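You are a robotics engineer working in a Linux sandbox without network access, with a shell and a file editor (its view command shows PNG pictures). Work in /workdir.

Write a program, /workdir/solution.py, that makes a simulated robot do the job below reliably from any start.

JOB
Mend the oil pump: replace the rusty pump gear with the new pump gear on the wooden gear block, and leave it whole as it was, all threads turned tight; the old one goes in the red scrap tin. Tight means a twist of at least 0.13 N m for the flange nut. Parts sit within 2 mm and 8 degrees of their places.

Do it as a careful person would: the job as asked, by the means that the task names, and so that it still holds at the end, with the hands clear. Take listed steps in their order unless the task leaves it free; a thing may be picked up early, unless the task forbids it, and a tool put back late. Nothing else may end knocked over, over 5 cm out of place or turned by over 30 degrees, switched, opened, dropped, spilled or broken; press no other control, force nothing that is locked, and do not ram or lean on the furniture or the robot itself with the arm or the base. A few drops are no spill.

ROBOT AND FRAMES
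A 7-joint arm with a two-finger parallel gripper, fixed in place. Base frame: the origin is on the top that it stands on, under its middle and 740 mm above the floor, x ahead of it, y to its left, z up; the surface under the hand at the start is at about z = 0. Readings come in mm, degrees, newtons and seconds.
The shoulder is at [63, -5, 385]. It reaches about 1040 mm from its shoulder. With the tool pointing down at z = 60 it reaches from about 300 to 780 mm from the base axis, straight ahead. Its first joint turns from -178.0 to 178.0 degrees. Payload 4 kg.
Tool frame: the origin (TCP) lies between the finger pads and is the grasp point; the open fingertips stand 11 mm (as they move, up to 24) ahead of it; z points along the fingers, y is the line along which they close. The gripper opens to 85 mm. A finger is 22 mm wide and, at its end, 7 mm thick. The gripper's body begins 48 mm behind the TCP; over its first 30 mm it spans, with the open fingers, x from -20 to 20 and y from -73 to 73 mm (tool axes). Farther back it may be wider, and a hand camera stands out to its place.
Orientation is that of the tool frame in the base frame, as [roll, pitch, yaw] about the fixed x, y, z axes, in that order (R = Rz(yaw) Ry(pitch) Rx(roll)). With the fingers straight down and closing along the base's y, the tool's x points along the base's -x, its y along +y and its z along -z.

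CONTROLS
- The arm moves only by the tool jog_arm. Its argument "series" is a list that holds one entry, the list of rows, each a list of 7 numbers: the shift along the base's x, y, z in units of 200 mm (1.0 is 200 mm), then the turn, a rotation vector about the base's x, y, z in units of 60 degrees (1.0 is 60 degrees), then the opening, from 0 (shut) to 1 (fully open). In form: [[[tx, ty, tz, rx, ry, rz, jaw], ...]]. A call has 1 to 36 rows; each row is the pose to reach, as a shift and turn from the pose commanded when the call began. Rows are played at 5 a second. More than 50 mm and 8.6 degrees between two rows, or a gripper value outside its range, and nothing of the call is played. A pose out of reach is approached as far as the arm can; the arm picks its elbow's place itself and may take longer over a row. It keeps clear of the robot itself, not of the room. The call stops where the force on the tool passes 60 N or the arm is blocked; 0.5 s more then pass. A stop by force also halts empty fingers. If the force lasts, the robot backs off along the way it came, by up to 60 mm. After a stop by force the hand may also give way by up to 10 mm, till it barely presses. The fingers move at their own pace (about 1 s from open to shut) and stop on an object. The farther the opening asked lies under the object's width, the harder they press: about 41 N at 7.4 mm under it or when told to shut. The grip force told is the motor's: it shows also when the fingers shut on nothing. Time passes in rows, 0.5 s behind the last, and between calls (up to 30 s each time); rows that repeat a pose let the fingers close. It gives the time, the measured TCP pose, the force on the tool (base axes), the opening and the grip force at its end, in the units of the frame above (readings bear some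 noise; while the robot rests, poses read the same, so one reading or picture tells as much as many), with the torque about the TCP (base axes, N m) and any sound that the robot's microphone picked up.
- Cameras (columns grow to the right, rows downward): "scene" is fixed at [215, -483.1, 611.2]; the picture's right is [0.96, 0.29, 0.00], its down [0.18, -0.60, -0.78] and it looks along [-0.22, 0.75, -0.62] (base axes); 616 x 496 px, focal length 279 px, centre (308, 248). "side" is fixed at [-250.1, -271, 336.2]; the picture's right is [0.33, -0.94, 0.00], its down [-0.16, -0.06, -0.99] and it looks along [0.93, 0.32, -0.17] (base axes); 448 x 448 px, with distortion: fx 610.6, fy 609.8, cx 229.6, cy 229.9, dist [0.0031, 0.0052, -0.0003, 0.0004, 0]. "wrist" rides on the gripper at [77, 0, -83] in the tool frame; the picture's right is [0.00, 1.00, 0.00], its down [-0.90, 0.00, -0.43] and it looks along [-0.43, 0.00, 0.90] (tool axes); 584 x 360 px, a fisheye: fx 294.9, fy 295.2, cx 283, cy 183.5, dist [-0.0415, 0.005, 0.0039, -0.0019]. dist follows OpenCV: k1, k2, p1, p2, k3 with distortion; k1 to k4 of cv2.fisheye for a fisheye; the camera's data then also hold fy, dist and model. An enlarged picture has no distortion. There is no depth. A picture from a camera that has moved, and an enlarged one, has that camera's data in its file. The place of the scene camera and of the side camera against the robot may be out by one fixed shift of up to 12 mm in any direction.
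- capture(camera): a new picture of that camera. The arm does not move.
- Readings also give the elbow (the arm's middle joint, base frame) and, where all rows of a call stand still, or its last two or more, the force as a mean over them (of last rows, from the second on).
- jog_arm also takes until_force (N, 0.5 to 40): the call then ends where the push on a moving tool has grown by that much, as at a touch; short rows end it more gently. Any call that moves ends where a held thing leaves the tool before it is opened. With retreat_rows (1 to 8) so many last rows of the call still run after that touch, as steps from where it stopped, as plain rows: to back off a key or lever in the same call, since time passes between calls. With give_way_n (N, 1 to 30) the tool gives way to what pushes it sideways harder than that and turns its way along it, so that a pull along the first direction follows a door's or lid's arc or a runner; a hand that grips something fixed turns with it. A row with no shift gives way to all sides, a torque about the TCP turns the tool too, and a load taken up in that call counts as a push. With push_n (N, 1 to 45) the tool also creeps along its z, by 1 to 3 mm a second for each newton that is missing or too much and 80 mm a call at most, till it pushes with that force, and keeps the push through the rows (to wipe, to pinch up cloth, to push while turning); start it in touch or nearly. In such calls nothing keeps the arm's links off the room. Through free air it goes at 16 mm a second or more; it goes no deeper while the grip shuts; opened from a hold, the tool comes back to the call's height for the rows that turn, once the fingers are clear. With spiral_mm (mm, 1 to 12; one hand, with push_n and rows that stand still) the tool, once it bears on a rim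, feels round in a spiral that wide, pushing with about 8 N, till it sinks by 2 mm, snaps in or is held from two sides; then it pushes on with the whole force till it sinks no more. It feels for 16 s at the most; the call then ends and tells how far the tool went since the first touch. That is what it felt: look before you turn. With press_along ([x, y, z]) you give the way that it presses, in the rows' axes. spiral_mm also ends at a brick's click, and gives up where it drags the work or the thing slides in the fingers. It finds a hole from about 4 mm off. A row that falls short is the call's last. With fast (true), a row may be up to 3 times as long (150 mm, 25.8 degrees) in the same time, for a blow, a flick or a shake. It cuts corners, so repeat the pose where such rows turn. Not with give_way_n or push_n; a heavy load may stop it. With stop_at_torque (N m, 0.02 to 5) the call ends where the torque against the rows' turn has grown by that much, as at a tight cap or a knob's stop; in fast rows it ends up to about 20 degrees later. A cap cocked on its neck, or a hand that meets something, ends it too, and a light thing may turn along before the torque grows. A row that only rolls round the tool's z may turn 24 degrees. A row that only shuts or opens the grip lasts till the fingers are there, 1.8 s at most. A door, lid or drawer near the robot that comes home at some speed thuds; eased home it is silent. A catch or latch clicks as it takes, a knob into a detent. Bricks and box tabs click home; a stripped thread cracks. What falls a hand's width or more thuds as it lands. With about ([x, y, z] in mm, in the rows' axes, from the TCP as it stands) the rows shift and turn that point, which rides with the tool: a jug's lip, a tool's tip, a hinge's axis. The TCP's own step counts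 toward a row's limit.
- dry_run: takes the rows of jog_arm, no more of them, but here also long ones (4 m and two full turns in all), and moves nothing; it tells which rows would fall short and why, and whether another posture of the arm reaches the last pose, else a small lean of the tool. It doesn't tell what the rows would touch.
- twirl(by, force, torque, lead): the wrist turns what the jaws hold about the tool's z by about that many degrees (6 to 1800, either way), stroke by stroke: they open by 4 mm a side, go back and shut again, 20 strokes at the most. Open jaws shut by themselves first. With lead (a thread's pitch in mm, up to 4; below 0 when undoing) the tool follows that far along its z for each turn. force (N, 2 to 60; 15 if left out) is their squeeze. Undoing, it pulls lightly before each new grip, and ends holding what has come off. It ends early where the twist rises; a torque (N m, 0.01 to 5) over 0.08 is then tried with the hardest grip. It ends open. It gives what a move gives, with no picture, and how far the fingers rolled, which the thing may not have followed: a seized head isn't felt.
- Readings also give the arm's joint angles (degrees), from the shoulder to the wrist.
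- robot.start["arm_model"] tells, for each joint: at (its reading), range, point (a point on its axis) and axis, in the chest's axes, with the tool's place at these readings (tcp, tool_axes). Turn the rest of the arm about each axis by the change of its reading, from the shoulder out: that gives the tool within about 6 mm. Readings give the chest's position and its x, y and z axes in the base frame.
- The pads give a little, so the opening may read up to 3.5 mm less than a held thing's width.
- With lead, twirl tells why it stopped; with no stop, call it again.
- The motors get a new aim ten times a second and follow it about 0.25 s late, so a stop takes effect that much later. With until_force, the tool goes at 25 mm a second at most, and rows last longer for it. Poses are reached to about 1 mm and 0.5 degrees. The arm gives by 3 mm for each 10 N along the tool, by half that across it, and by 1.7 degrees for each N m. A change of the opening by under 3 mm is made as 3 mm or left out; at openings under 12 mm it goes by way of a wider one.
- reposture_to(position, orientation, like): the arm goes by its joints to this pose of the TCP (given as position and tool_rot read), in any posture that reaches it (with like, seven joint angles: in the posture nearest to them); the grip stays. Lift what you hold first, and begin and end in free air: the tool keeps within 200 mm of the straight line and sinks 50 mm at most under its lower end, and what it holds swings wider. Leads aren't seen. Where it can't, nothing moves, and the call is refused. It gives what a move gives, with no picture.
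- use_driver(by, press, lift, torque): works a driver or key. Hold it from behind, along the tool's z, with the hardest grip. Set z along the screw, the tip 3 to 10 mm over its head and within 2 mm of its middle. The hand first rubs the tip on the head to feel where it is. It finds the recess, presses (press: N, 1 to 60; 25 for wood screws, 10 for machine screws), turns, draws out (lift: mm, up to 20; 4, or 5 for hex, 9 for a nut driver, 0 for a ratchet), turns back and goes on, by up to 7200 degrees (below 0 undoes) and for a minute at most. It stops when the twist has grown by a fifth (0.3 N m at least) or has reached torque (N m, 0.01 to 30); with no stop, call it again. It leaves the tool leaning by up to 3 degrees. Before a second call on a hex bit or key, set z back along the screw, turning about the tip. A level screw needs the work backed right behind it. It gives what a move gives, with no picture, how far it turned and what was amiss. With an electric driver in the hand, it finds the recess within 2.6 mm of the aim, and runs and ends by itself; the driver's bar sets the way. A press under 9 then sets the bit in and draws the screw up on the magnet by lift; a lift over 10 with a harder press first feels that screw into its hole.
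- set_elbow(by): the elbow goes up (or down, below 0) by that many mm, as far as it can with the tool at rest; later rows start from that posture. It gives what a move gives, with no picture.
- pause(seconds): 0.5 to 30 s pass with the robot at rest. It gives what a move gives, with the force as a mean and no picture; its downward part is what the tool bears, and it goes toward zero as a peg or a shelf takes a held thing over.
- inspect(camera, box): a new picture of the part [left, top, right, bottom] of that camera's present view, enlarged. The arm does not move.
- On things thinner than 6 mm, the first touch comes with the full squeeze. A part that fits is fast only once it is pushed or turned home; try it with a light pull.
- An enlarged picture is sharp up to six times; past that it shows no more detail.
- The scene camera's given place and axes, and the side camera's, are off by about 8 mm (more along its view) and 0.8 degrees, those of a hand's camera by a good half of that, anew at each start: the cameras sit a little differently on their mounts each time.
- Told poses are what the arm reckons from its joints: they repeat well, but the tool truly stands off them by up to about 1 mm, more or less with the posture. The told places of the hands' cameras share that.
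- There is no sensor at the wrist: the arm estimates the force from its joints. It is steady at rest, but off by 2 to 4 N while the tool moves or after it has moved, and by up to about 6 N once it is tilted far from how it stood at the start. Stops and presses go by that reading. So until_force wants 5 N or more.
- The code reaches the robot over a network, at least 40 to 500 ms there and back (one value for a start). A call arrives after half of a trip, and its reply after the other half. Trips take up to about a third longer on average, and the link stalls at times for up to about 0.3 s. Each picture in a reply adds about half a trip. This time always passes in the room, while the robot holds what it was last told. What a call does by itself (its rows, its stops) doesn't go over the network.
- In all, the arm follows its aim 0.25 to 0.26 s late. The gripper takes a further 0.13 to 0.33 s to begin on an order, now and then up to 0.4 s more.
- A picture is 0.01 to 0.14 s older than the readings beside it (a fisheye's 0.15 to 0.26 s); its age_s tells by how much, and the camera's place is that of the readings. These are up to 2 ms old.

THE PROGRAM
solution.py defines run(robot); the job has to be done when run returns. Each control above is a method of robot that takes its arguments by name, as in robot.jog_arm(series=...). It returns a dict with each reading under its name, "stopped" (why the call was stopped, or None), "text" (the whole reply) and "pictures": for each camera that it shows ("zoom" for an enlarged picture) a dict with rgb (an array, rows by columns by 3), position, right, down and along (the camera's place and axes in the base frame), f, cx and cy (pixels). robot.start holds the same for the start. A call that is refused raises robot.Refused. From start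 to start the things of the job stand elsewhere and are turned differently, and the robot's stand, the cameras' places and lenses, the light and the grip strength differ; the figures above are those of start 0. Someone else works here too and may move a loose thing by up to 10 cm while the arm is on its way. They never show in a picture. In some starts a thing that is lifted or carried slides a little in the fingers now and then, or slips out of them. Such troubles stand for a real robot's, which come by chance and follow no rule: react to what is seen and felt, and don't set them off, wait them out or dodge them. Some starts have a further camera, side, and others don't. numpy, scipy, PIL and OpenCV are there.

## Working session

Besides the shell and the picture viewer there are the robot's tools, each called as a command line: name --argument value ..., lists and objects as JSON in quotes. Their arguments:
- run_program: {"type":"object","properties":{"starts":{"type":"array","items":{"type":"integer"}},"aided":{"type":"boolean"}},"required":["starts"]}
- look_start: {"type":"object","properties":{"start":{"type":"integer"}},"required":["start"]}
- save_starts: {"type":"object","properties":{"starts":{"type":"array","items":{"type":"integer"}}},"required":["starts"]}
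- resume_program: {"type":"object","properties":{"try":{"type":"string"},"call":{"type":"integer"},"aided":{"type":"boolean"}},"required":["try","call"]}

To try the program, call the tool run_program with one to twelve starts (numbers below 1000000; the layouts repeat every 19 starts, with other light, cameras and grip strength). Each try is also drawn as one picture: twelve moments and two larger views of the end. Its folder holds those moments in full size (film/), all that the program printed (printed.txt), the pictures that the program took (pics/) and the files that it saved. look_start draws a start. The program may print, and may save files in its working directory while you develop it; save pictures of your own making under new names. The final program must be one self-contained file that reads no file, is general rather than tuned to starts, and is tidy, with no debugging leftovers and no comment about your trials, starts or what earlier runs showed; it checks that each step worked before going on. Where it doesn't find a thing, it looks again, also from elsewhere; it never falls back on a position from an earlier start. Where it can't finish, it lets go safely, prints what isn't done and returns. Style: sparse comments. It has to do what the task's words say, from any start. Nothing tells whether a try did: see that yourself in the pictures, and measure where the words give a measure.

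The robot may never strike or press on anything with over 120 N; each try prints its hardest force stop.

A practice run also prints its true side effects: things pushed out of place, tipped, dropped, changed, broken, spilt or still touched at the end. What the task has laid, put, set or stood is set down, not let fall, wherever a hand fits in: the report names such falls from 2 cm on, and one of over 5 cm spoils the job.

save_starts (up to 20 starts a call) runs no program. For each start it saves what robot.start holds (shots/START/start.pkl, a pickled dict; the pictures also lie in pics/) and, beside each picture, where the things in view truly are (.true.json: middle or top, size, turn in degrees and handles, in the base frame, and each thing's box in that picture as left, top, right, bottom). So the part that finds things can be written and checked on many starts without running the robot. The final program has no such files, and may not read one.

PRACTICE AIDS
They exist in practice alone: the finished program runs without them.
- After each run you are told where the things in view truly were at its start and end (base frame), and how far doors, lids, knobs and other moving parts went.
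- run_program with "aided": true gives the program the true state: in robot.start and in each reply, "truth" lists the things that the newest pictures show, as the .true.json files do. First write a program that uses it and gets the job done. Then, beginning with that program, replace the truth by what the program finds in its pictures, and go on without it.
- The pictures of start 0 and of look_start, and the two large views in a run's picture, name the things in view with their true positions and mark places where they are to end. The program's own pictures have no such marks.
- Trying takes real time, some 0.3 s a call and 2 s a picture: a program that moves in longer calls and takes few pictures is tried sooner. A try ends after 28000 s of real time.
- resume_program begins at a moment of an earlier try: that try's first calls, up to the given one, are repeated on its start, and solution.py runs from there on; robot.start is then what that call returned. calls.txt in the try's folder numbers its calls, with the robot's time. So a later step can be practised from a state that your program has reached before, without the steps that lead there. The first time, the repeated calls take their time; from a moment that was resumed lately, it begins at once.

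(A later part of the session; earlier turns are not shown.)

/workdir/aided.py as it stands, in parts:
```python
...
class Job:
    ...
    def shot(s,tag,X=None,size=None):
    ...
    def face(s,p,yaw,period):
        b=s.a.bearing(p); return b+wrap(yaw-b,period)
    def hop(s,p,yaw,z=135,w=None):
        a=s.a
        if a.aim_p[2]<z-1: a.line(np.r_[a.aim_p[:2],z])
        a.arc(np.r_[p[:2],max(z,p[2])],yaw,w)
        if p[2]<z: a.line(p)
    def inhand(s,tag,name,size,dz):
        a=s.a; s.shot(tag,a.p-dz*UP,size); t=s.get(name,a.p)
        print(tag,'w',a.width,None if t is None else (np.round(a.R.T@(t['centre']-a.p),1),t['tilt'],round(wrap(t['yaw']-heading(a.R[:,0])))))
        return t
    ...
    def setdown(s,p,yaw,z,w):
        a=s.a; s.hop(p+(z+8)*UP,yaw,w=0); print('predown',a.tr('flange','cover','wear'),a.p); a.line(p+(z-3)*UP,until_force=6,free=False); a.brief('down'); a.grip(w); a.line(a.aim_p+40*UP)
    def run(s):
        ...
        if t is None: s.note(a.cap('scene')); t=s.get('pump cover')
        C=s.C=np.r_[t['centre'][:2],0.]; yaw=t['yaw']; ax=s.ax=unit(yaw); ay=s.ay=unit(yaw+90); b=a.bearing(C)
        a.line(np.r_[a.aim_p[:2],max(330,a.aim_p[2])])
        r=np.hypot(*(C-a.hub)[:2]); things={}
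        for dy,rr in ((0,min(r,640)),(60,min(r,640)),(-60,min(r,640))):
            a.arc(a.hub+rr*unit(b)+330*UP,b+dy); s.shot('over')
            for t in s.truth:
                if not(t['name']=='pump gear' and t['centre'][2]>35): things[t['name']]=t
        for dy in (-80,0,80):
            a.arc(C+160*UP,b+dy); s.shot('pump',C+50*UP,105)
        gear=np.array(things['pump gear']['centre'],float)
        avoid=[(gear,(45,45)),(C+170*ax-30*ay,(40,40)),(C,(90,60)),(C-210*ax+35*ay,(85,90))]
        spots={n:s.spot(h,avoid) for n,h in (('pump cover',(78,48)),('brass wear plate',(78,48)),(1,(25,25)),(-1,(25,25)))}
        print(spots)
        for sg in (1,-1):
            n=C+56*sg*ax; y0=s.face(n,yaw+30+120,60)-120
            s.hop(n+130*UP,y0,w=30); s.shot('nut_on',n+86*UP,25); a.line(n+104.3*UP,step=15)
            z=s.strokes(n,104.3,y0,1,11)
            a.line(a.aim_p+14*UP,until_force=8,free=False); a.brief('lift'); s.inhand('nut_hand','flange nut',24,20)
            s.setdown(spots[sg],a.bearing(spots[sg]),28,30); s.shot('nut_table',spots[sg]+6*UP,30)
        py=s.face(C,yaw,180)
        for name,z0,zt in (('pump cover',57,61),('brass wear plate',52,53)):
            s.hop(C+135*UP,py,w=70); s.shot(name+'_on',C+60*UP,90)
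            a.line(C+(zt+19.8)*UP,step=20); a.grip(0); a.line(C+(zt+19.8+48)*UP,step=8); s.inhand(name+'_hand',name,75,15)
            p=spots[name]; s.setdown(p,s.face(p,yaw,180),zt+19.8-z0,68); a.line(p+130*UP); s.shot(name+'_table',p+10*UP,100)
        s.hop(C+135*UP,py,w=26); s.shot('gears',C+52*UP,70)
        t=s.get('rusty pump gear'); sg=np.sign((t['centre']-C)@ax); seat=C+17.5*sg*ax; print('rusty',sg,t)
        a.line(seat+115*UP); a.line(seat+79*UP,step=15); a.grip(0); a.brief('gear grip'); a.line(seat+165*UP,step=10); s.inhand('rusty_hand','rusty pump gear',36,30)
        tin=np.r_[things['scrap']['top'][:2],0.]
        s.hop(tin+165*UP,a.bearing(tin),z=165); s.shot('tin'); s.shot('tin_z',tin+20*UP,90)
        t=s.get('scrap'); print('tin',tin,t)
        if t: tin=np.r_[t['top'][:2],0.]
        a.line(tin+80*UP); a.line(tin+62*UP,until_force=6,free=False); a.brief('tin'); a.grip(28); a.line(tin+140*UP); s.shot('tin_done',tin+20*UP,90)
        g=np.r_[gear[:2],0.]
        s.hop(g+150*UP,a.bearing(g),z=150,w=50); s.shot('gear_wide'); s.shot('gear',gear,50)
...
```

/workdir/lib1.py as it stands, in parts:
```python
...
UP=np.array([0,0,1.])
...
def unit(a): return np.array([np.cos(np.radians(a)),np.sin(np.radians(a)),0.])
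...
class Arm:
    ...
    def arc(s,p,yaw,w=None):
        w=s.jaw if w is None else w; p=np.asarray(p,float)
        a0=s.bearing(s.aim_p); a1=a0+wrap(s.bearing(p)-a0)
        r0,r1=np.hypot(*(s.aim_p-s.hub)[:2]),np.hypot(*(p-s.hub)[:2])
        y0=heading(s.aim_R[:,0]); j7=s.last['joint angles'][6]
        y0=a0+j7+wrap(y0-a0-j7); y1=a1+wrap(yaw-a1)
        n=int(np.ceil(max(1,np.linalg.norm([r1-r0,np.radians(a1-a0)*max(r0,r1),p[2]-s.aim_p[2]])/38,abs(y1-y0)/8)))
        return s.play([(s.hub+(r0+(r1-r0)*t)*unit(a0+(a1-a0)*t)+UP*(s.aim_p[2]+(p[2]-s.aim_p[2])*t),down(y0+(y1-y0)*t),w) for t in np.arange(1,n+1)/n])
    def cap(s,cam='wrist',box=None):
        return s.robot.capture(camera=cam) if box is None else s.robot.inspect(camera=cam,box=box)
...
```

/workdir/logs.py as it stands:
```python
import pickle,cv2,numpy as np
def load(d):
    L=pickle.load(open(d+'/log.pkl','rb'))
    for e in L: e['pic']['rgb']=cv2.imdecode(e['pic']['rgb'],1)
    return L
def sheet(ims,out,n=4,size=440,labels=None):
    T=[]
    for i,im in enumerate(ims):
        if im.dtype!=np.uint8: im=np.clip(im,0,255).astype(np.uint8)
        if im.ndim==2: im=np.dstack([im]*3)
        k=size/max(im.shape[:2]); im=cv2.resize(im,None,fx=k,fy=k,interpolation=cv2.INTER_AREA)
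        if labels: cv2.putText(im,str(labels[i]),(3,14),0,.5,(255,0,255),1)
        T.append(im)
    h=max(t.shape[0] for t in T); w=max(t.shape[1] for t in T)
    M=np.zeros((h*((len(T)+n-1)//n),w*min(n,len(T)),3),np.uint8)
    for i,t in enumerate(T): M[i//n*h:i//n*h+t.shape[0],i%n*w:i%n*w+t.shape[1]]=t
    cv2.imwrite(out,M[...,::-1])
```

```bash
cd /workdir; cat > tr.sh <<'EOF'
grep -v -E '^ turn|fingers rolled|strokes|s rolled|^stopped' $1/trace.txt | grep -v 'STOPPED.*changed by as much' | sed -e 's/stopped in row.*as far along as the tool got/STOP/' -e 's/; the commanded pose is now the measured one//' -e 's/ T \[[^]]*\]//' -e 's/ \[[^]]*\]$//' -e "s/'size': \[[^]]*\], //g" -e "s/, 'foot_top_z': \[[^]]*\]//g" -e "s/'name': //g" -e "s/'centre': //g" -e 's/\.0\b//g' -e 's/array//g' -e 's/np.float64//g' -e 's/\(\.[0-9]\)[0-9]*/\1/g' -e 's/  */ /g' | cut -c1-190
EOF
for s in 2 3 4 5 10 14 16; do echo "== $s"; bash tr.sh runs/009_start$s | grep -E "_hand|STOPPED|heard|^\[[0-9 .]*\] \{|^gear \[|^tin \[" | sed -e 's/brass wear //g' -e 's/pump //g' -e 's/flange //g' | cut -c1-110 | tr '\n' '|'; echo; done
```

```text
== 2
nut_hand w 16.8 (([-1.1, 0.8, 21.5]), 1, -150)|nut_hand w 16.8 (([-0.1, 0.3, 23.1]), 0, -150)|cover_hand w 56 (([ 1.3, -0.1, 12.3]), 0, -180)|plate_hand w 56 (([-0.4, 0.1, 18.3]), 0, -180)|rusty_hand w 12.8 (([-0.1, 0. , 37.1]), 0, -162)|tin [557. 104. 0.] {'scrap', 'top': [557, 104, 4], 'yaw': 40}|gear [428. 302. 28.] {'gear', [428, 302, 28], 'yaw': -159, 'tilt': 0}|gear_hand w 0 (([-21.9, -77. , 142.9]), 53, -168)|gear_hand2 w 0 (([35.6, 4.6, 80.1]), 0, 174)|[473.5 431.5 0. ] {'plate', [474, 431, 3], 'yaw': -135, 'tilt': 0}|STOPPED stopped in row 4: the held thing left the tool [474.1 430.8 135. ] [474.7 430.9 124.8] 32.4 325.8|plate_hand w 0 (([ 10.6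, -211.8, 117. ]), 0, 179)|[544.2 360.8 0. ] {'cover', [545, 361, 11], 'yaw': -135, 'tilt': 0}|cover_hand w 56 (([ 0.2, -0.2, 13.2]), 0, -180)|[409.9 212.3 0. ] {'nut', [410, 212, 6], 'yaw': -118, 'tilt': 0}|nut_hand w 16.8 (([ 0. , -0.3, 21.5]), 0, -150)|[374.5 247.7 0. ] {'nut', [374, 249, 6], 'yaw': -111, 'tilt': 0}|nut_hand w 16.8 (([-0.7, -0.2, 22. ]), 1, -150)|
== 3
nut_hand w 16.7 (([-1.3, 0. , 22.9]), 0, -30)|nut_hand w 16.7 (([-0.9, -0.7, 23.7]), 0, -30)|cover_hand w 56.1 (([ 0. , 1. , 12.2]), 0, 0)|STOPPED stopped in row 7: the held thing left the tool [ 92. 361. 120.8] [ 91.9 361.3 117.1] 40.3 248.7|plate_hand w 40.3 (([-1. , 0. , 62.1]), 0, 0)|rusty_hand w 12.7 (([ 0.2, 0.6, 39.8]), 1, 19)|tin [158. 538. 0.] {'scrap', 'top': [158, 538, 4], 'yaw': 46}|gear [224. 397. 20.] {'gear', [224, 397, 20], 'yaw': -38, 'tilt': 90}|
== 4
nut_hand w 16.8 (([-0.4, -0.3, 22.4]), 1, -150)|nut_hand w 16.8 (([-0.2, 0.5, 21. ]), 0, -150)|cover_hand w 56 (([ 1.1, -0.7, 11.4]), 0, 180)|plate_hand w 56 (([ 0. , -0.1, 18.7]), 0, -180)|EXTRA heard thud|STOPPED stopped in row 5: the held thing left the tool [120. 370. 135.] [145.2 412.9 134.9] 3.8 278.5|rusty_hand w 12.9 (([ 0.6, -0.4, 36.8]), 0, -162)|tin [365. 428. 0.] {'scrap', 'top': [365, 428, 4], 'yaw': -91}|gear [354. 558. 28.] {'gear', [354, 558, 28], 'yaw': 17, 'tilt': 0}|gear_hand w 12.9 (([ 0.4, -0. , 37.3]), 1, -36)|gear_hand2 w 12.9 (([-0. , 0.3, 36.4]), 1, -36)|[120. 370. 0.] {'plate', [149, 439, 17], 'yaw': -92, 'tilt': 12}|plate_hand w 56 (([-1.7, 0.3, 8.3]), 12, 179)|[130. 530. 0.] {'cover', [130, 530, 11], 'yaw': -90, 'tilt': 0}|cover_hand w 56 (([ 0.3, -0.2, 12.6]), 0, 180)|[150. 640. 0.] {'nut', [150, 639, 6], 'yaw': -68, 'tilt': 0}|STOPPED stopped in row 4: the held thing left the tool [149.8 639.0 135. ] [151. 639.5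 119.2] 0 366.5|nut_hand w 0 (([ 61.8, 179.5, 130. ]), 0, 103)|STOPPED stopped in row 5: the held thing left the tool [240. 474. 114.2] [240.2 474.8 116.4] 0 384|[100. 640. 0.] {'nut', [100, 641, 6], 'yaw': -63, 'tilt': 0}|nut_hand w 16.8 (([ 1. , 0.1, 20.3]), 0, -150)|
== 5
nut_hand w 19.6 (([ 0.5, -0.3, 22.9]), 0, -179)|nut_hand w 17.3 (([-0.1, 0.4, 22.3]), 0, 151)|cover_hand w 56 (([-0.2, -0.1, 12.2]), 0, -180)|plate_hand w 56 (([-0.4, -0.5, 18.4]), 0, 180)|STOPPED stopped in row 4: the held thing left the tool [460.1 374.7 135. ] [501.7 310.1 134.6] 9.2 284.3|rusty_hand w 12.8 (([-0.8, 0.2, 36.5]), 0, -162)|tin [484. 23. 0.] {'scrap', 'top': [484, 23, 4], 'yaw': -136}|gear [509. 281. 28.] {'gear', [496, 312, 22], 'yaw': -81, 'tilt': 53}|
== 10
nut_hand w 16.8 (([-0.6, -0.5, 23.3]), 0, -30)|nut_hand w 16.8 (([-1.3, -0.6, 23.5]), 0, -29)|cover_hand w 56 (([ 0.3, 0.1, 12.9]), 0, 0)|plate_hand w 56 (([-0.3, 0.4, 17.6]), 0, 0)|rusty_hand w 12.7 (([ 0.6, 0.2, 37.4]), 0, 18)|tin [124. 549. 0.] {'scrap', 'top': [124, 549, 4], 'yaw': 36}|gear [189. 318. 28.] {'gear', [189, 318, 28], 'yaw': 25, 'tilt': 0}|gear_hand w 12.7 (([ 0.8, 0.4, 37.5]), 0, -36)|gear_hand2 w 12.7 (([ 1. , 0.3, 36.8]), 0, -36)|[304.1 403.4 0. ] {'plate', [304, 402, 3], 'yaw': 45, 'tilt': 0}|plate_hand w 56 (([ 0.1, 0.7, 17.9]), 0, 0)|[247.5 233.7 0. ] {'cover', [248, 234, 11], 'yaw': 45, 'tilt': 0}|STOPPED stopped in row 4: the held thing left the tool [248.0 234.2 135. ] [247.8 233.8 134.6] 14.8 385.2|cover_hand w 0 (([ 19.9, 199.7, 111.8]), 0, 0)|[325.3 311.5 0. ] {'nut', [325, 310, 6], 'yaw': 20, 'tilt': 0}|nut_hand w 16.8 (([ 0. , -0.6, 22.1]), 1, -30)|[360.7 346.8 0. ] {'nut', [360, 345, 6], 'yaw': 20, 'tilt': 0}|nut_hand w 16.8 (([ 0.4, -0.6, 21. ]), 0, -30)|
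== 14
nut_hand w 16.7 (([-0. , -0.1, 21. ]), 0, -150)|nut_hand w 16.7 (([-0.4, -0.4, 23.5]), 0, -150)|cover_hand w 56.1 (([ 0.7, -0.6, 12. ]), 0, -180)|plate_hand w 56.1 (([-0.8, -0.4, 18.9]), 0, -180)|rusty_hand w 12.8 (([-0.2, 0.3, 37.2]), 0, -162)|tin [ 480. -357. 0.] {'scrap', 'top': [480, -357, 4], 'yaw': -179}|gear [ 635. -333. 28.] {'gear', [635, -333, 28], 'yaw': 73, 'tilt': 0}|gear_hand w 12.8 (([ 0.1, 0.3, 36.3]), 0, 108)|gear_hand2 w 12.8 (([-0.8, -0.1, 36.6]), 0, 108)|plate_hand w 56.1 (([ 0.3, -0.3, 18.8]), 0, -180)|cover_hand w 56.1 (([-0. , -0.6, 12.3]), 0, -180)|nut_hand w 16.7 (([ 1.4, -0.7, 21.8]), 1, -150)|STOPPED stopped in row 5: the held thing left the tool [ 574. -240. 117.7] [ 574.6 -240.6 121.7] 0 416.5|nut_hand w 16.7 (([ 1.1, -0.2, 22.4]), 0, -150)|
== 16
nut_hand w 19.6 (([-0.3, -0.2, 20.9]), 0, -173)|nut_hand w 16.8 (([ 0.4, 1. , 22.3]), 0, -150)|cover_hand w 55.9 (([-0.4, -0.1, 12.3]), 0, -180)|plate_hand w 55.9 (([-0.3, -0.3, 18.2]), 0, -180)|rusty_hand w 12.9 (([ 0.1, -0.6, 35.9]), 0, -162)|tin [596. 83. 0.] {'scrap', 'top': [596, 83, 4], 'yaw': -171}|gear [513. 380. 28.] {'gear', [513, 380, 28], 'yaw': -155, 'tilt': 0}|gear_hand w 0 (([ 99.2, 2.4, 143.6]), 53, 87)|gear_hand2 w 0 (([34.6, 2.3, 79.7]), 0, 177)|[445.2 445.7 0. ] {'plate', [445, 446, 3], 'yaw': -135, 'tilt': 0}|plate_hand w 55.9 (([-1. , -0.2, 19.2]), 0, -180)|[438.2 268.9 0. ] {'cover', [438, 269, 11], 'yaw': -135, 'tilt': 0}|cover_hand w 55.9 (([ 0.1, -0.2, 12.8]), 0, -180)|[395.7 339.6 0. ] {'nut', [395, 339, 6], 'yaw': -127, 'tilt': 0}|nut_hand w 16.8 (([ 0.5, -0.5, 21.6]), 0, -150)|[360.4 304.2 0. ] {'nut', [360, 304, 6], 'yaw': -105, 'tilt': 0}|nut_hand w 16.8 (([ 1.2, 0.3, 22.9]), 0, -150)|
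```

```bash
cd /workdir; f(){ sed -e 's/stopped in row.*as far along as the tool got/STOP/' -e 's/; the commanded pose is now the measured one//' -e 's/ \[[^]]*\]$//' -e 's/\.0\b//g' -e 's/flange //g'| cut -c1-150; }
echo 14; grep -A6 '^nut on' runs/009_start14/trace.txt | head -7 | f; echo 16; grep -A12 '^nut on' runs/009_start16/trace.txt | head -10 | f; echo 10; grep -B2 -A1 'STOPPED.*left' runs/009_start10/trace.txt | f
python3 -c "
from logs import *
for s in (2,16):
  L=load(f'runs/009_start{s}')
  for e in L:
    if e['tag'] in('gear','gear_near','gear_hand'): print(s,e['tag'],e['p'],[(t['centre'],t['tilt']) for t in e['truth'] if t['name']=='pump gear' and t['centre'][2]<35])
"; for s in 2 16; do grep 'new grip' runs/009_start$s/trace.txt | f; done
```

```text
14
nut on 405 [574.1, -239.3, 120] [-179.8, 0, 94.9] F [0.2, -2.2, 1.3] T [0.45, -0.01, 0.04] w 16.7 19.4 STOP
[('nut', [680, -50, 6], -155, 0), ('nut', [574, -238, 98], -55, 1)]
 turn 409.6 [574.9, -241.7, 120] [-179.8, -0.2, -145] F [-0.7, 0.3, 4.3] T [-0.06, 0.09, 0.09] w 16.7 20.1 None
EXTRA stopped in row 5 the held thing left the tool
STOPPED stopped in row 5: the held thing left the tool [ 574.  -240.   117.7] [ 574.6 -240.6  121.7] 0 416.5
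 turn 416.5 [574.6, -240.6, 121.7] [-179.6, -0.3, 23.3] F [0.1, 0, 1.5] T [0.09, 0.12, -0.01] w 0 13.9 stopped in row 5: the held thing left the tool
[('nut', [680, -50, 6], -155, 0), ('nut', [574, -240, 91], 3, 0)]
16
nut on 366.3 [575.8, 235.6, 112.9] [179.7, -0.1, 144.4] F [0.6, -0.1, 0.9] T [-0.01, -0.03, 0.32] w 16.8 28.8 STOP
[('nut', [360, 304, 6], -105, 0), ('nut', [576, 236, 91], -6, 0)]
 turn 370.5 [575.7, 235.7, 111.9] [-179.7, 0.3, -95.5] F [0.8, -3.6, 0.8] T [-0.12, -0.05, 0.29] w 16.8 29 None
MISS [575.40202025 236.40202025 110.6       ] [575.4 233.1 110. ] 16.8 379.7
 turn 379.7 [575.4, 233.1, 110] [-179.7, -0.3, -95.9] F [-2.8, -6.7, -1.1] T [0.15, 0.04, 0.11] w 16.8 28.7 None
[('nut', [360, 304, 6], -105, 0), ('nut', [576, 236, 89], -126, 0)]
EXTRA fingers rolled 900
EXTRA strokes 6
twirl 450.4 [575.6, 235.8, 106.8] [-179.4, -0.9, -95.1] F [0.2, 1.2, 0] T [-0.2, -0.2, 0.23] w 26.5 0.2 None
s rolled: 900
10
grip 383.3 [248.2, 234.5, 23.7] [-180, 0.1, 45] F [0.9, 1.5, -1] T [-0.25, -0.09, 0.13] w 56 42.4 None
EXTRA stopped in row 4 the held thing left the tool
STOPPED stopped in row 4: the held thing left the tool [248.06 234.24 135.  ] [247.8 233.8 134.6] 14.8 385.2
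pump cover_hand w 0 (array([ 19.9, 199.7, 111.8]), 0, 0)
2 gear [428.1 302.3 150. ] [([428.0, 302.0, 28.0], 0)]
2 gear_near [427.9 302.7 108.9] [([352.0, 325.0, 22.0], 53)]
2 gear_hand [427.6 301.6 165.4] [([352.0, 325.0, 22.0], 53)]
16 gear [513.4 379.3 150. ] [([513.0, 380.0, 28.0], 0)]
16 gear_near [512.8 380.  110.7] [([604.0, 420.0, 22.0], 53)]
16 gear_hand [513.2 380.  165.6] [([604.0, 420.0, 22.0], 53)]
new grip 306.9 [428.4, 301.9, 65.2] [179.7, 0, 56.7] F [-0.7, 0.4, 0.4] T [-0.01, -0.17, -0.1] w 0 31.3 None
new grip 309.6 [512.2, 380.4, 64.7] [-179.8, 0.2, 24.9] F [1.9, -0.9, 0.5] T [0.12, 0.08, 0.34] w 0 22.3 None
```

```bash
cd /workdir; python3 - <<'EOF'
import re,glob
for d in sorted(glob.glob('runs/009*')):
    out=[]
    for l in open(d+'/trace.txt'):
        m=re.match(r'(down|tin|gear in|on|nut on) [\d.]+ \[[-\d.]+, [-\d.]+, ([-\d.]+)\].* w ([\d.]+) ([\d.]+)',l)
        if m: out.append(f'{m[1]}:{m[2]}'); g=m[4] if m[1]=='down' else g
    print(d[9:],g,' '.join(out))
EOF
```

```text
start10 41.4 down:28.8 down:29.5 down:23.8 down:20.6 tin:69.5 gear in:79.4 on:72.9 on:81.6 nut on:113.6 nut on:112.3
start14 20.0 down:27.3 down:28.8 down:23.1 down:20.3 tin:68.8 gear in:78.7 on:95.9 on:81.1 nut on:120.0 nut on:113.4
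start15 24.9 down:27.3 down:27.9 down:23.4 down:20.3 tin:68.9
start16 28.8 down:27.2 down:28.4 down:23.2 down:21.0 tin:68.2 gear in:76.9 on:73.6 on:81.2 nut on:112.9 nut on:113.8
start17 25.7 down:28.8 down:28.5 down:23.3 down:20.1 tin:68.5 gear in:79.5 on:73.4 on:81.6 nut on:113.3 nut on:113.9
start2 39.3 down:26.1 down:28.6 down:23.5 down:20.8 tin:69.2 gear in:76.3 on:75.9 on:79.5 nut on:113.3 nut on:113.7
start3 31.4 down:28.4 down:51.8 down:22.7 down:24.0 tin:72.0
start4 26.8 down:28.1 down:26.4 down:23.4 down:31.6 tin:68.6 gear in:78.9 on:71.3 on:81.0 nut on:116.5 nut on:111.7
start5 28.5 down:28.9 down:28.2 down:23.2 down:24.1 tin:69.0
start7 34.7 down:28.6 down:28.2 down:23.1 down:20.5 tin:68.8 gear in:79.0 on:73.1 on:81.6 nut on:113.2 nut on:113.6
start8 25.6 down:28.3 down:29.2 down:23.8 down:20.7 tin:68.6 gear in:79.2 on:72.8 on:81.0 nut on:113.3 nut on:113.5
start9 23.7 down:27.6 down:27.6 down:23.6 down:21.0 tin:69.5 gear in:79.0 on:73.0 on:81.1 nut on:113.5 nut on:114.1
```

```bash
cd /workdir; python3 - <<'EOF'
s=open('aided.py').read()
s=s.replace("""        for dy in (-80,0,80):""","""        for dy in (0,):
            a.arc(a.hub+min(r,640)*unit(b)+330*UP,b+dy)
            for y in (0,130):
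                for x in (40,200,360):
                    q=a.cap(box=[x,y,x+184,y+184]); pic=dict(q['pictures']['zoom']); pic['rgb']=cv2.imencode('.png',pic['rgb'])[1]
                    s.log.append(dict(tag='tile',pic=pic,p=a.p,R=a.R,w=a.width,truth=q['truth'],X=None))
        for dy in (-80,0,80):""")
s=s.replace("('brass wear plate',52,53)):\n            s.hop(C+135","('brass wear plate',52,43)):\n            s.hop(C+135")
s=s.replace("p=spots[name]; s.setdown(p,s.face(p,yaw,180),zt+19.8-z0,68)","p=spots[name]; s.hop(p+135*UP,s.face(p,yaw,180)); s.inhand(name+'_hand',name,75,15); s.setdown(p,s.face(p,yaw,180),max(20,zt+19.8-z0),68)")
s=s.replace("        s.hop(C+135*UP,py,w=26); s.shot('gears'","        return\n        s.hop(C+135*UP,py,w=26); s.shot('gears'")
open('exp.py','w').write(s)
EOF
cat lib1.py exp.py > solution.py
```

```text
(no output)
```

run_program --starts '[3,4,5]' --aided true

```text
start 3: the program ran to its end; ended at 261 s after 127 calls; force stops 0; side effects: none; picture: runs/010_start3/film.png
truly, at the start (base frame, mm): pump gear middle [224.0, 397.0, 20.0], turned -38.0 degrees; brass wear plate middle [92.0, 361.0, 55.0], turned 45.0 degrees; pump cover middle [92.0, 361.0, 69.0], turned 45.0 degrees; flange nut middle [52.0, 321.0, 82.0], turned 45.0 degrees; flange nut middle [131.0, 400.0, 82.0], turned 45.0 degrees; scrap top [158.0, 538.0, 4.0], turned 46.0 degrees; wooden gear block middle [285.0, 449.0, 13.0], turned 39.0 degrees; distance sleeve middle [332.0, 530.0, 15.0], turned 155.0 degrees; yellow-ringed gear middle [392.0, 591.0, 18.0], turned 144.0 degrees
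truly, at the end (base frame, mm): pump gear middle [79.0, 348.0, 42.0], turned 45.0 degrees; pump gear middle [224.0, 397.0, 20.0], turned -38.0 degrees; brass wear plate middle [92.0, 361.0, 55.0], turned 45.0 degrees; pump cover middle [163.0, 276.0, 11.0], turned 45.0 degrees; flange nut middle [298.0, 425.0, 32.0], turned 32.0 degrees; flange nut middle [283.0, 352.0, 6.0], turned 28.0 degrees; rusty pump gear middle [104.0, 373.0, 42.0], turned 63.0 degrees; scrap top [158.0, 538.0, 4.0], turned 46.0 degrees; wooden gear block middle [285.0, 450.0, 13.0], turned 39.0 degrees; distance sleeve middle [332.0, 530.0, 15.0], turned 155.0 degrees; red scrap tin middle [158.0, 538.0, 18.0], turned 46.0 degrees; ribbed wooden rest middle [-81.0, 237.0, 8.0], turned 45.0 degrees; black lock washer middle [272.0, 590.0, 19.0], turned -172.0 degrees; yellow-ringed gear middle [392.0, 591.0, 18.0], turned 144.0 degrees; needle bearing middle [332.0, 651.0, 22.0], turned 56.0 degrees; left gear board middle [332.0, 651.0, 9.0], turned 45.0 degrees

start 4: the program ran to its end; ended at 300 s after 127 calls; force stops 0; side effects: none; picture: runs/010_start4/film.png
truly, at the start (base frame, mm): pump gear middle [354.0, 558.0, 28.0], turned 17.0 degrees; brass wear plate middle [240.0, 530.0, 55.0], turned -90.0 degrees; pump cover middle [240.0, 530.0, 69.0], turned -90.0 degrees; flange nut middle [240.0, 586.0, 82.0], turned -90.0 degrees; flange nut middle [240.0, 474.0, 82.0], turned -90.0 degrees; scrap top [365.0, 428.0, 4.0], turned -91.0 degrees; oil pump leaflet middle [538.0, 469.0, 133.0], turned -93.0 degrees; red scrap tin middle [365.0, 428.0, 18.0], turned -91.0 degrees; wooden gear block middle [210.0, 360.0, 13.0], turned -90.0 degrees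; black lock washer middle [275.0, 240.0, 19.0], turned 53.0 degrees; distance sleeve middle [190.0, 240.0, 15.0], turned 20.0 degrees; red-ringed gear middle [360.0, 155.0, 22.0], turned -68.0 degrees; needle bearing middle [275.0, 155.0, 22.0], turned -79.0 degrees; left gear board middle [275.0, 155.0, 9.0], turned -90.0 degrees; yellow-ringed gear middle [190.0, 155.0, 18.0], turned 9.0 degrees
truly, at the end (base frame, mm): pump gear middle [240.0, 548.0, 42.0], turned -90.0 degrees; pump gear middle [354.0, 558.0, 28.0], turned 17.0 degrees; brass wear plate middle [119.0, 370.0, 3.0], turned -90.0 degrees; pump cover middle [130.0, 539.0, 11.0], turned -98.0 degrees; flange nut middle [100.0, 640.0, 6.0], turned -64.0 degrees; flange nut middle [150.0, 639.0, 6.0], turned -68.0 degrees; rusty pump gear middle [240.0, 512.0, 42.0], turned -72.0 degrees; scrap top [365.0, 428.0, 4.0], turned -91.0 degrees; wooden gear block middle [210.0, 360.0, 13.0], turned -90.0 degrees; distance sleeve middle [190.0, 240.0, 15.0], turned 20.0 degrees; black lock washer middle [275.0, 240.0, 19.0], turned 53.0 degrees; yellow-ringed gear middle [190.0, 155.0, 18.0], turned 9.0 degrees; red scrap tin middle [365.0, 428.0, 18.0], turned -91.0 degrees; left gear board middle [275.0, 155.0, 9.0], turned -90.0 degrees; brass synchro ring middle [190.0, 70.0, 20.0], turned -57.0 degrees; red-ringed gear middle [360.0, 155.0, 22.0], turned -68.0 degrees

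start 5: the program ran to its end; ended at 302 s after 127 calls; force stops 0; side effects: none; picture: runs/010_start5/film.png
truly, at the start (base frame, mm): pump gear middle [509.0, 281.0, 28.0], turned -51.0 degrees; brass wear plate middle [545.0, 205.0, 55.0], turned -135.0 degrees; pump cover middle [545.0, 205.0, 69.0], turned -135.0 degrees; flange nut middle [584.0, 245.0, 82.0], turned -135.0 degrees; flange nut middle [505.0, 165.0, 82.0], turned -135.0 degrees; scrap top [484.0, 23.0, 4.0], turned -136.0 degrees; red scrap tin middle [484.0, 23.0, 18.0], turned -136.0 degrees; black lock washer middle [364.0, -25.0, 19.0], turned 8.0 degrees; red-ringed gear middle [364.0, -145.0, 22.0], turned -113.0 degrees; wooden gear block middle [403.0, 106.0, 13.0], turned -135.0 degrees; oil pump leaflet middle [826.0, 61.0, 133.0], turned -138.0 degrees; needle bearing middle [304.0, -85.0, 22.0], turned -124.0 degrees; distance sleeve middle [304.0, 35.0, 15.0], turned -25.0 degrees; left gear board middle [304.0, -85.0, 9.0], turned -135.0 degrees; mainshaft nut middle [304.0, -205.0, 16.0], turned -135.0 degrees; yellow-ringed gear middle [244.0, -25.0, 18.0], turned -36.0 degrees
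truly, at the end (base frame, mm): pump gear middle [557.0, 218.0, 42.0], turned -135.0 degrees; pump gear middle [509.0, 281.0, 28.0], turned -51.0 degrees; brass wear plate middle [460.0, 374.0, 3.0], turned -135.0 degrees; pump cover middle [390.0, 219.0, 11.0], turned -135.0 degrees; flange nut middle [595.0, 382.0, 6.0], turned -114.0 degrees; flange nut middle [551.0, 339.0, 6.0], turned -150.0 degrees; rusty pump gear middle [532.0, 192.0, 42.0], turned -117.0 degrees; scrap top [484.0, 23.0, 4.0], turned -136.0 degrees; ribbed wooden rest middle [718.0, 329.0, 8.0], turned -135.0 degrees; wooden gear block middle [403.0, 106.0, 13.0], turned -135.0 degrees; red scrap tin middle [484.0, 23.0, 18.0], turned -136.0 degrees; distance sleeve middle [304.0, 35.0, 15.0], turned -25.0 degrees; black lock washer middle [364.0, -25.0, 19.0], turned 8.0 degrees
```

```bash
cd /workdir; for s in 3 4 5; do echo "== $s"; bash tr.sh runs/010_start$s | grep -E "_hand|STOPPED|heard" | sed -e 's/brass wear //g' -e 's/pump //g' -e 's/flange //g' | cut -c1-110 | tr '\n' '|'; echo; done; python3 -c "
from logs import *
L=[e for s in (4,) for e in load(f'runs/010_start{s}') if e['tag']=='tile']
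sheet([e['pic']['rgb'] for e in L],'v/a.png',3,480)"
```

```text
== 3
nut_hand w 16.7 (([-1. , -0.3, 22.7]), 0, -30)|nut_hand w 16.7 (([-0.8, -0.1, 22.1]), 0, -30)|cover_hand w 56.1 (([ 0.1, 0.1, 11.8]), 0, 0)|cover_hand w 56.1 (([-0.9, 0.3, 12.1]), 0, 0)|STOPPED stopped in row 6: the held thing left the tool [ 92. 361. 110.8] [ 91.8 361. 110.3] 25.1 251|plate_hand w 25.1 (([ 0.2, 0.4, 55.3]), 0, 0)|plate_hand w 0 (([ -19.5, -209.9, 81.5]), 0, 0)|
== 4
nut_hand w 16.8 (([-0.1, -0.3, 21.7]), 1, -150)|nut_hand w 16.8 (([-0.6, 0.2, 22.6]), 1, -150)|cover_hand w 56 (([ 0.6, -0.2, 13. ]), 0, -180)|EXTRA heard thud|STOPPED stopped in row 3: the held thing left the tool [130. 530. 135.] [129.2 530.1 135.3] 42.3 269.6|cover_hand w 42.3 (([ 7.9, 1. , 124.3]), 0, 172)|plate_hand w 55.6 (([-0.5, -0.5, 8.1]), 0, -180)|plate_hand w 55.6 (([0.3, 0.4, 7.3]), 0, -180)|
== 5
nut_hand w 19.6 (([-0.6, -0.1, 21.5]), 0, 175)|nut_hand w 16.7 (([-0.2, -0.4, 22.5]), 0, -150)|cover_hand w 56 (([-0.3, -0.7, 12. ]), 0, 180)|cover_hand w 56 (([-0.7, -0. , 12.6]), 0, 180)|plate_hand w 55.6 (([-0.9, -0.3, 7.9]), 0, -180)|plate_hand w 55.6 (([-0.6, -0.6, 8.3]), 0, -180)|
```

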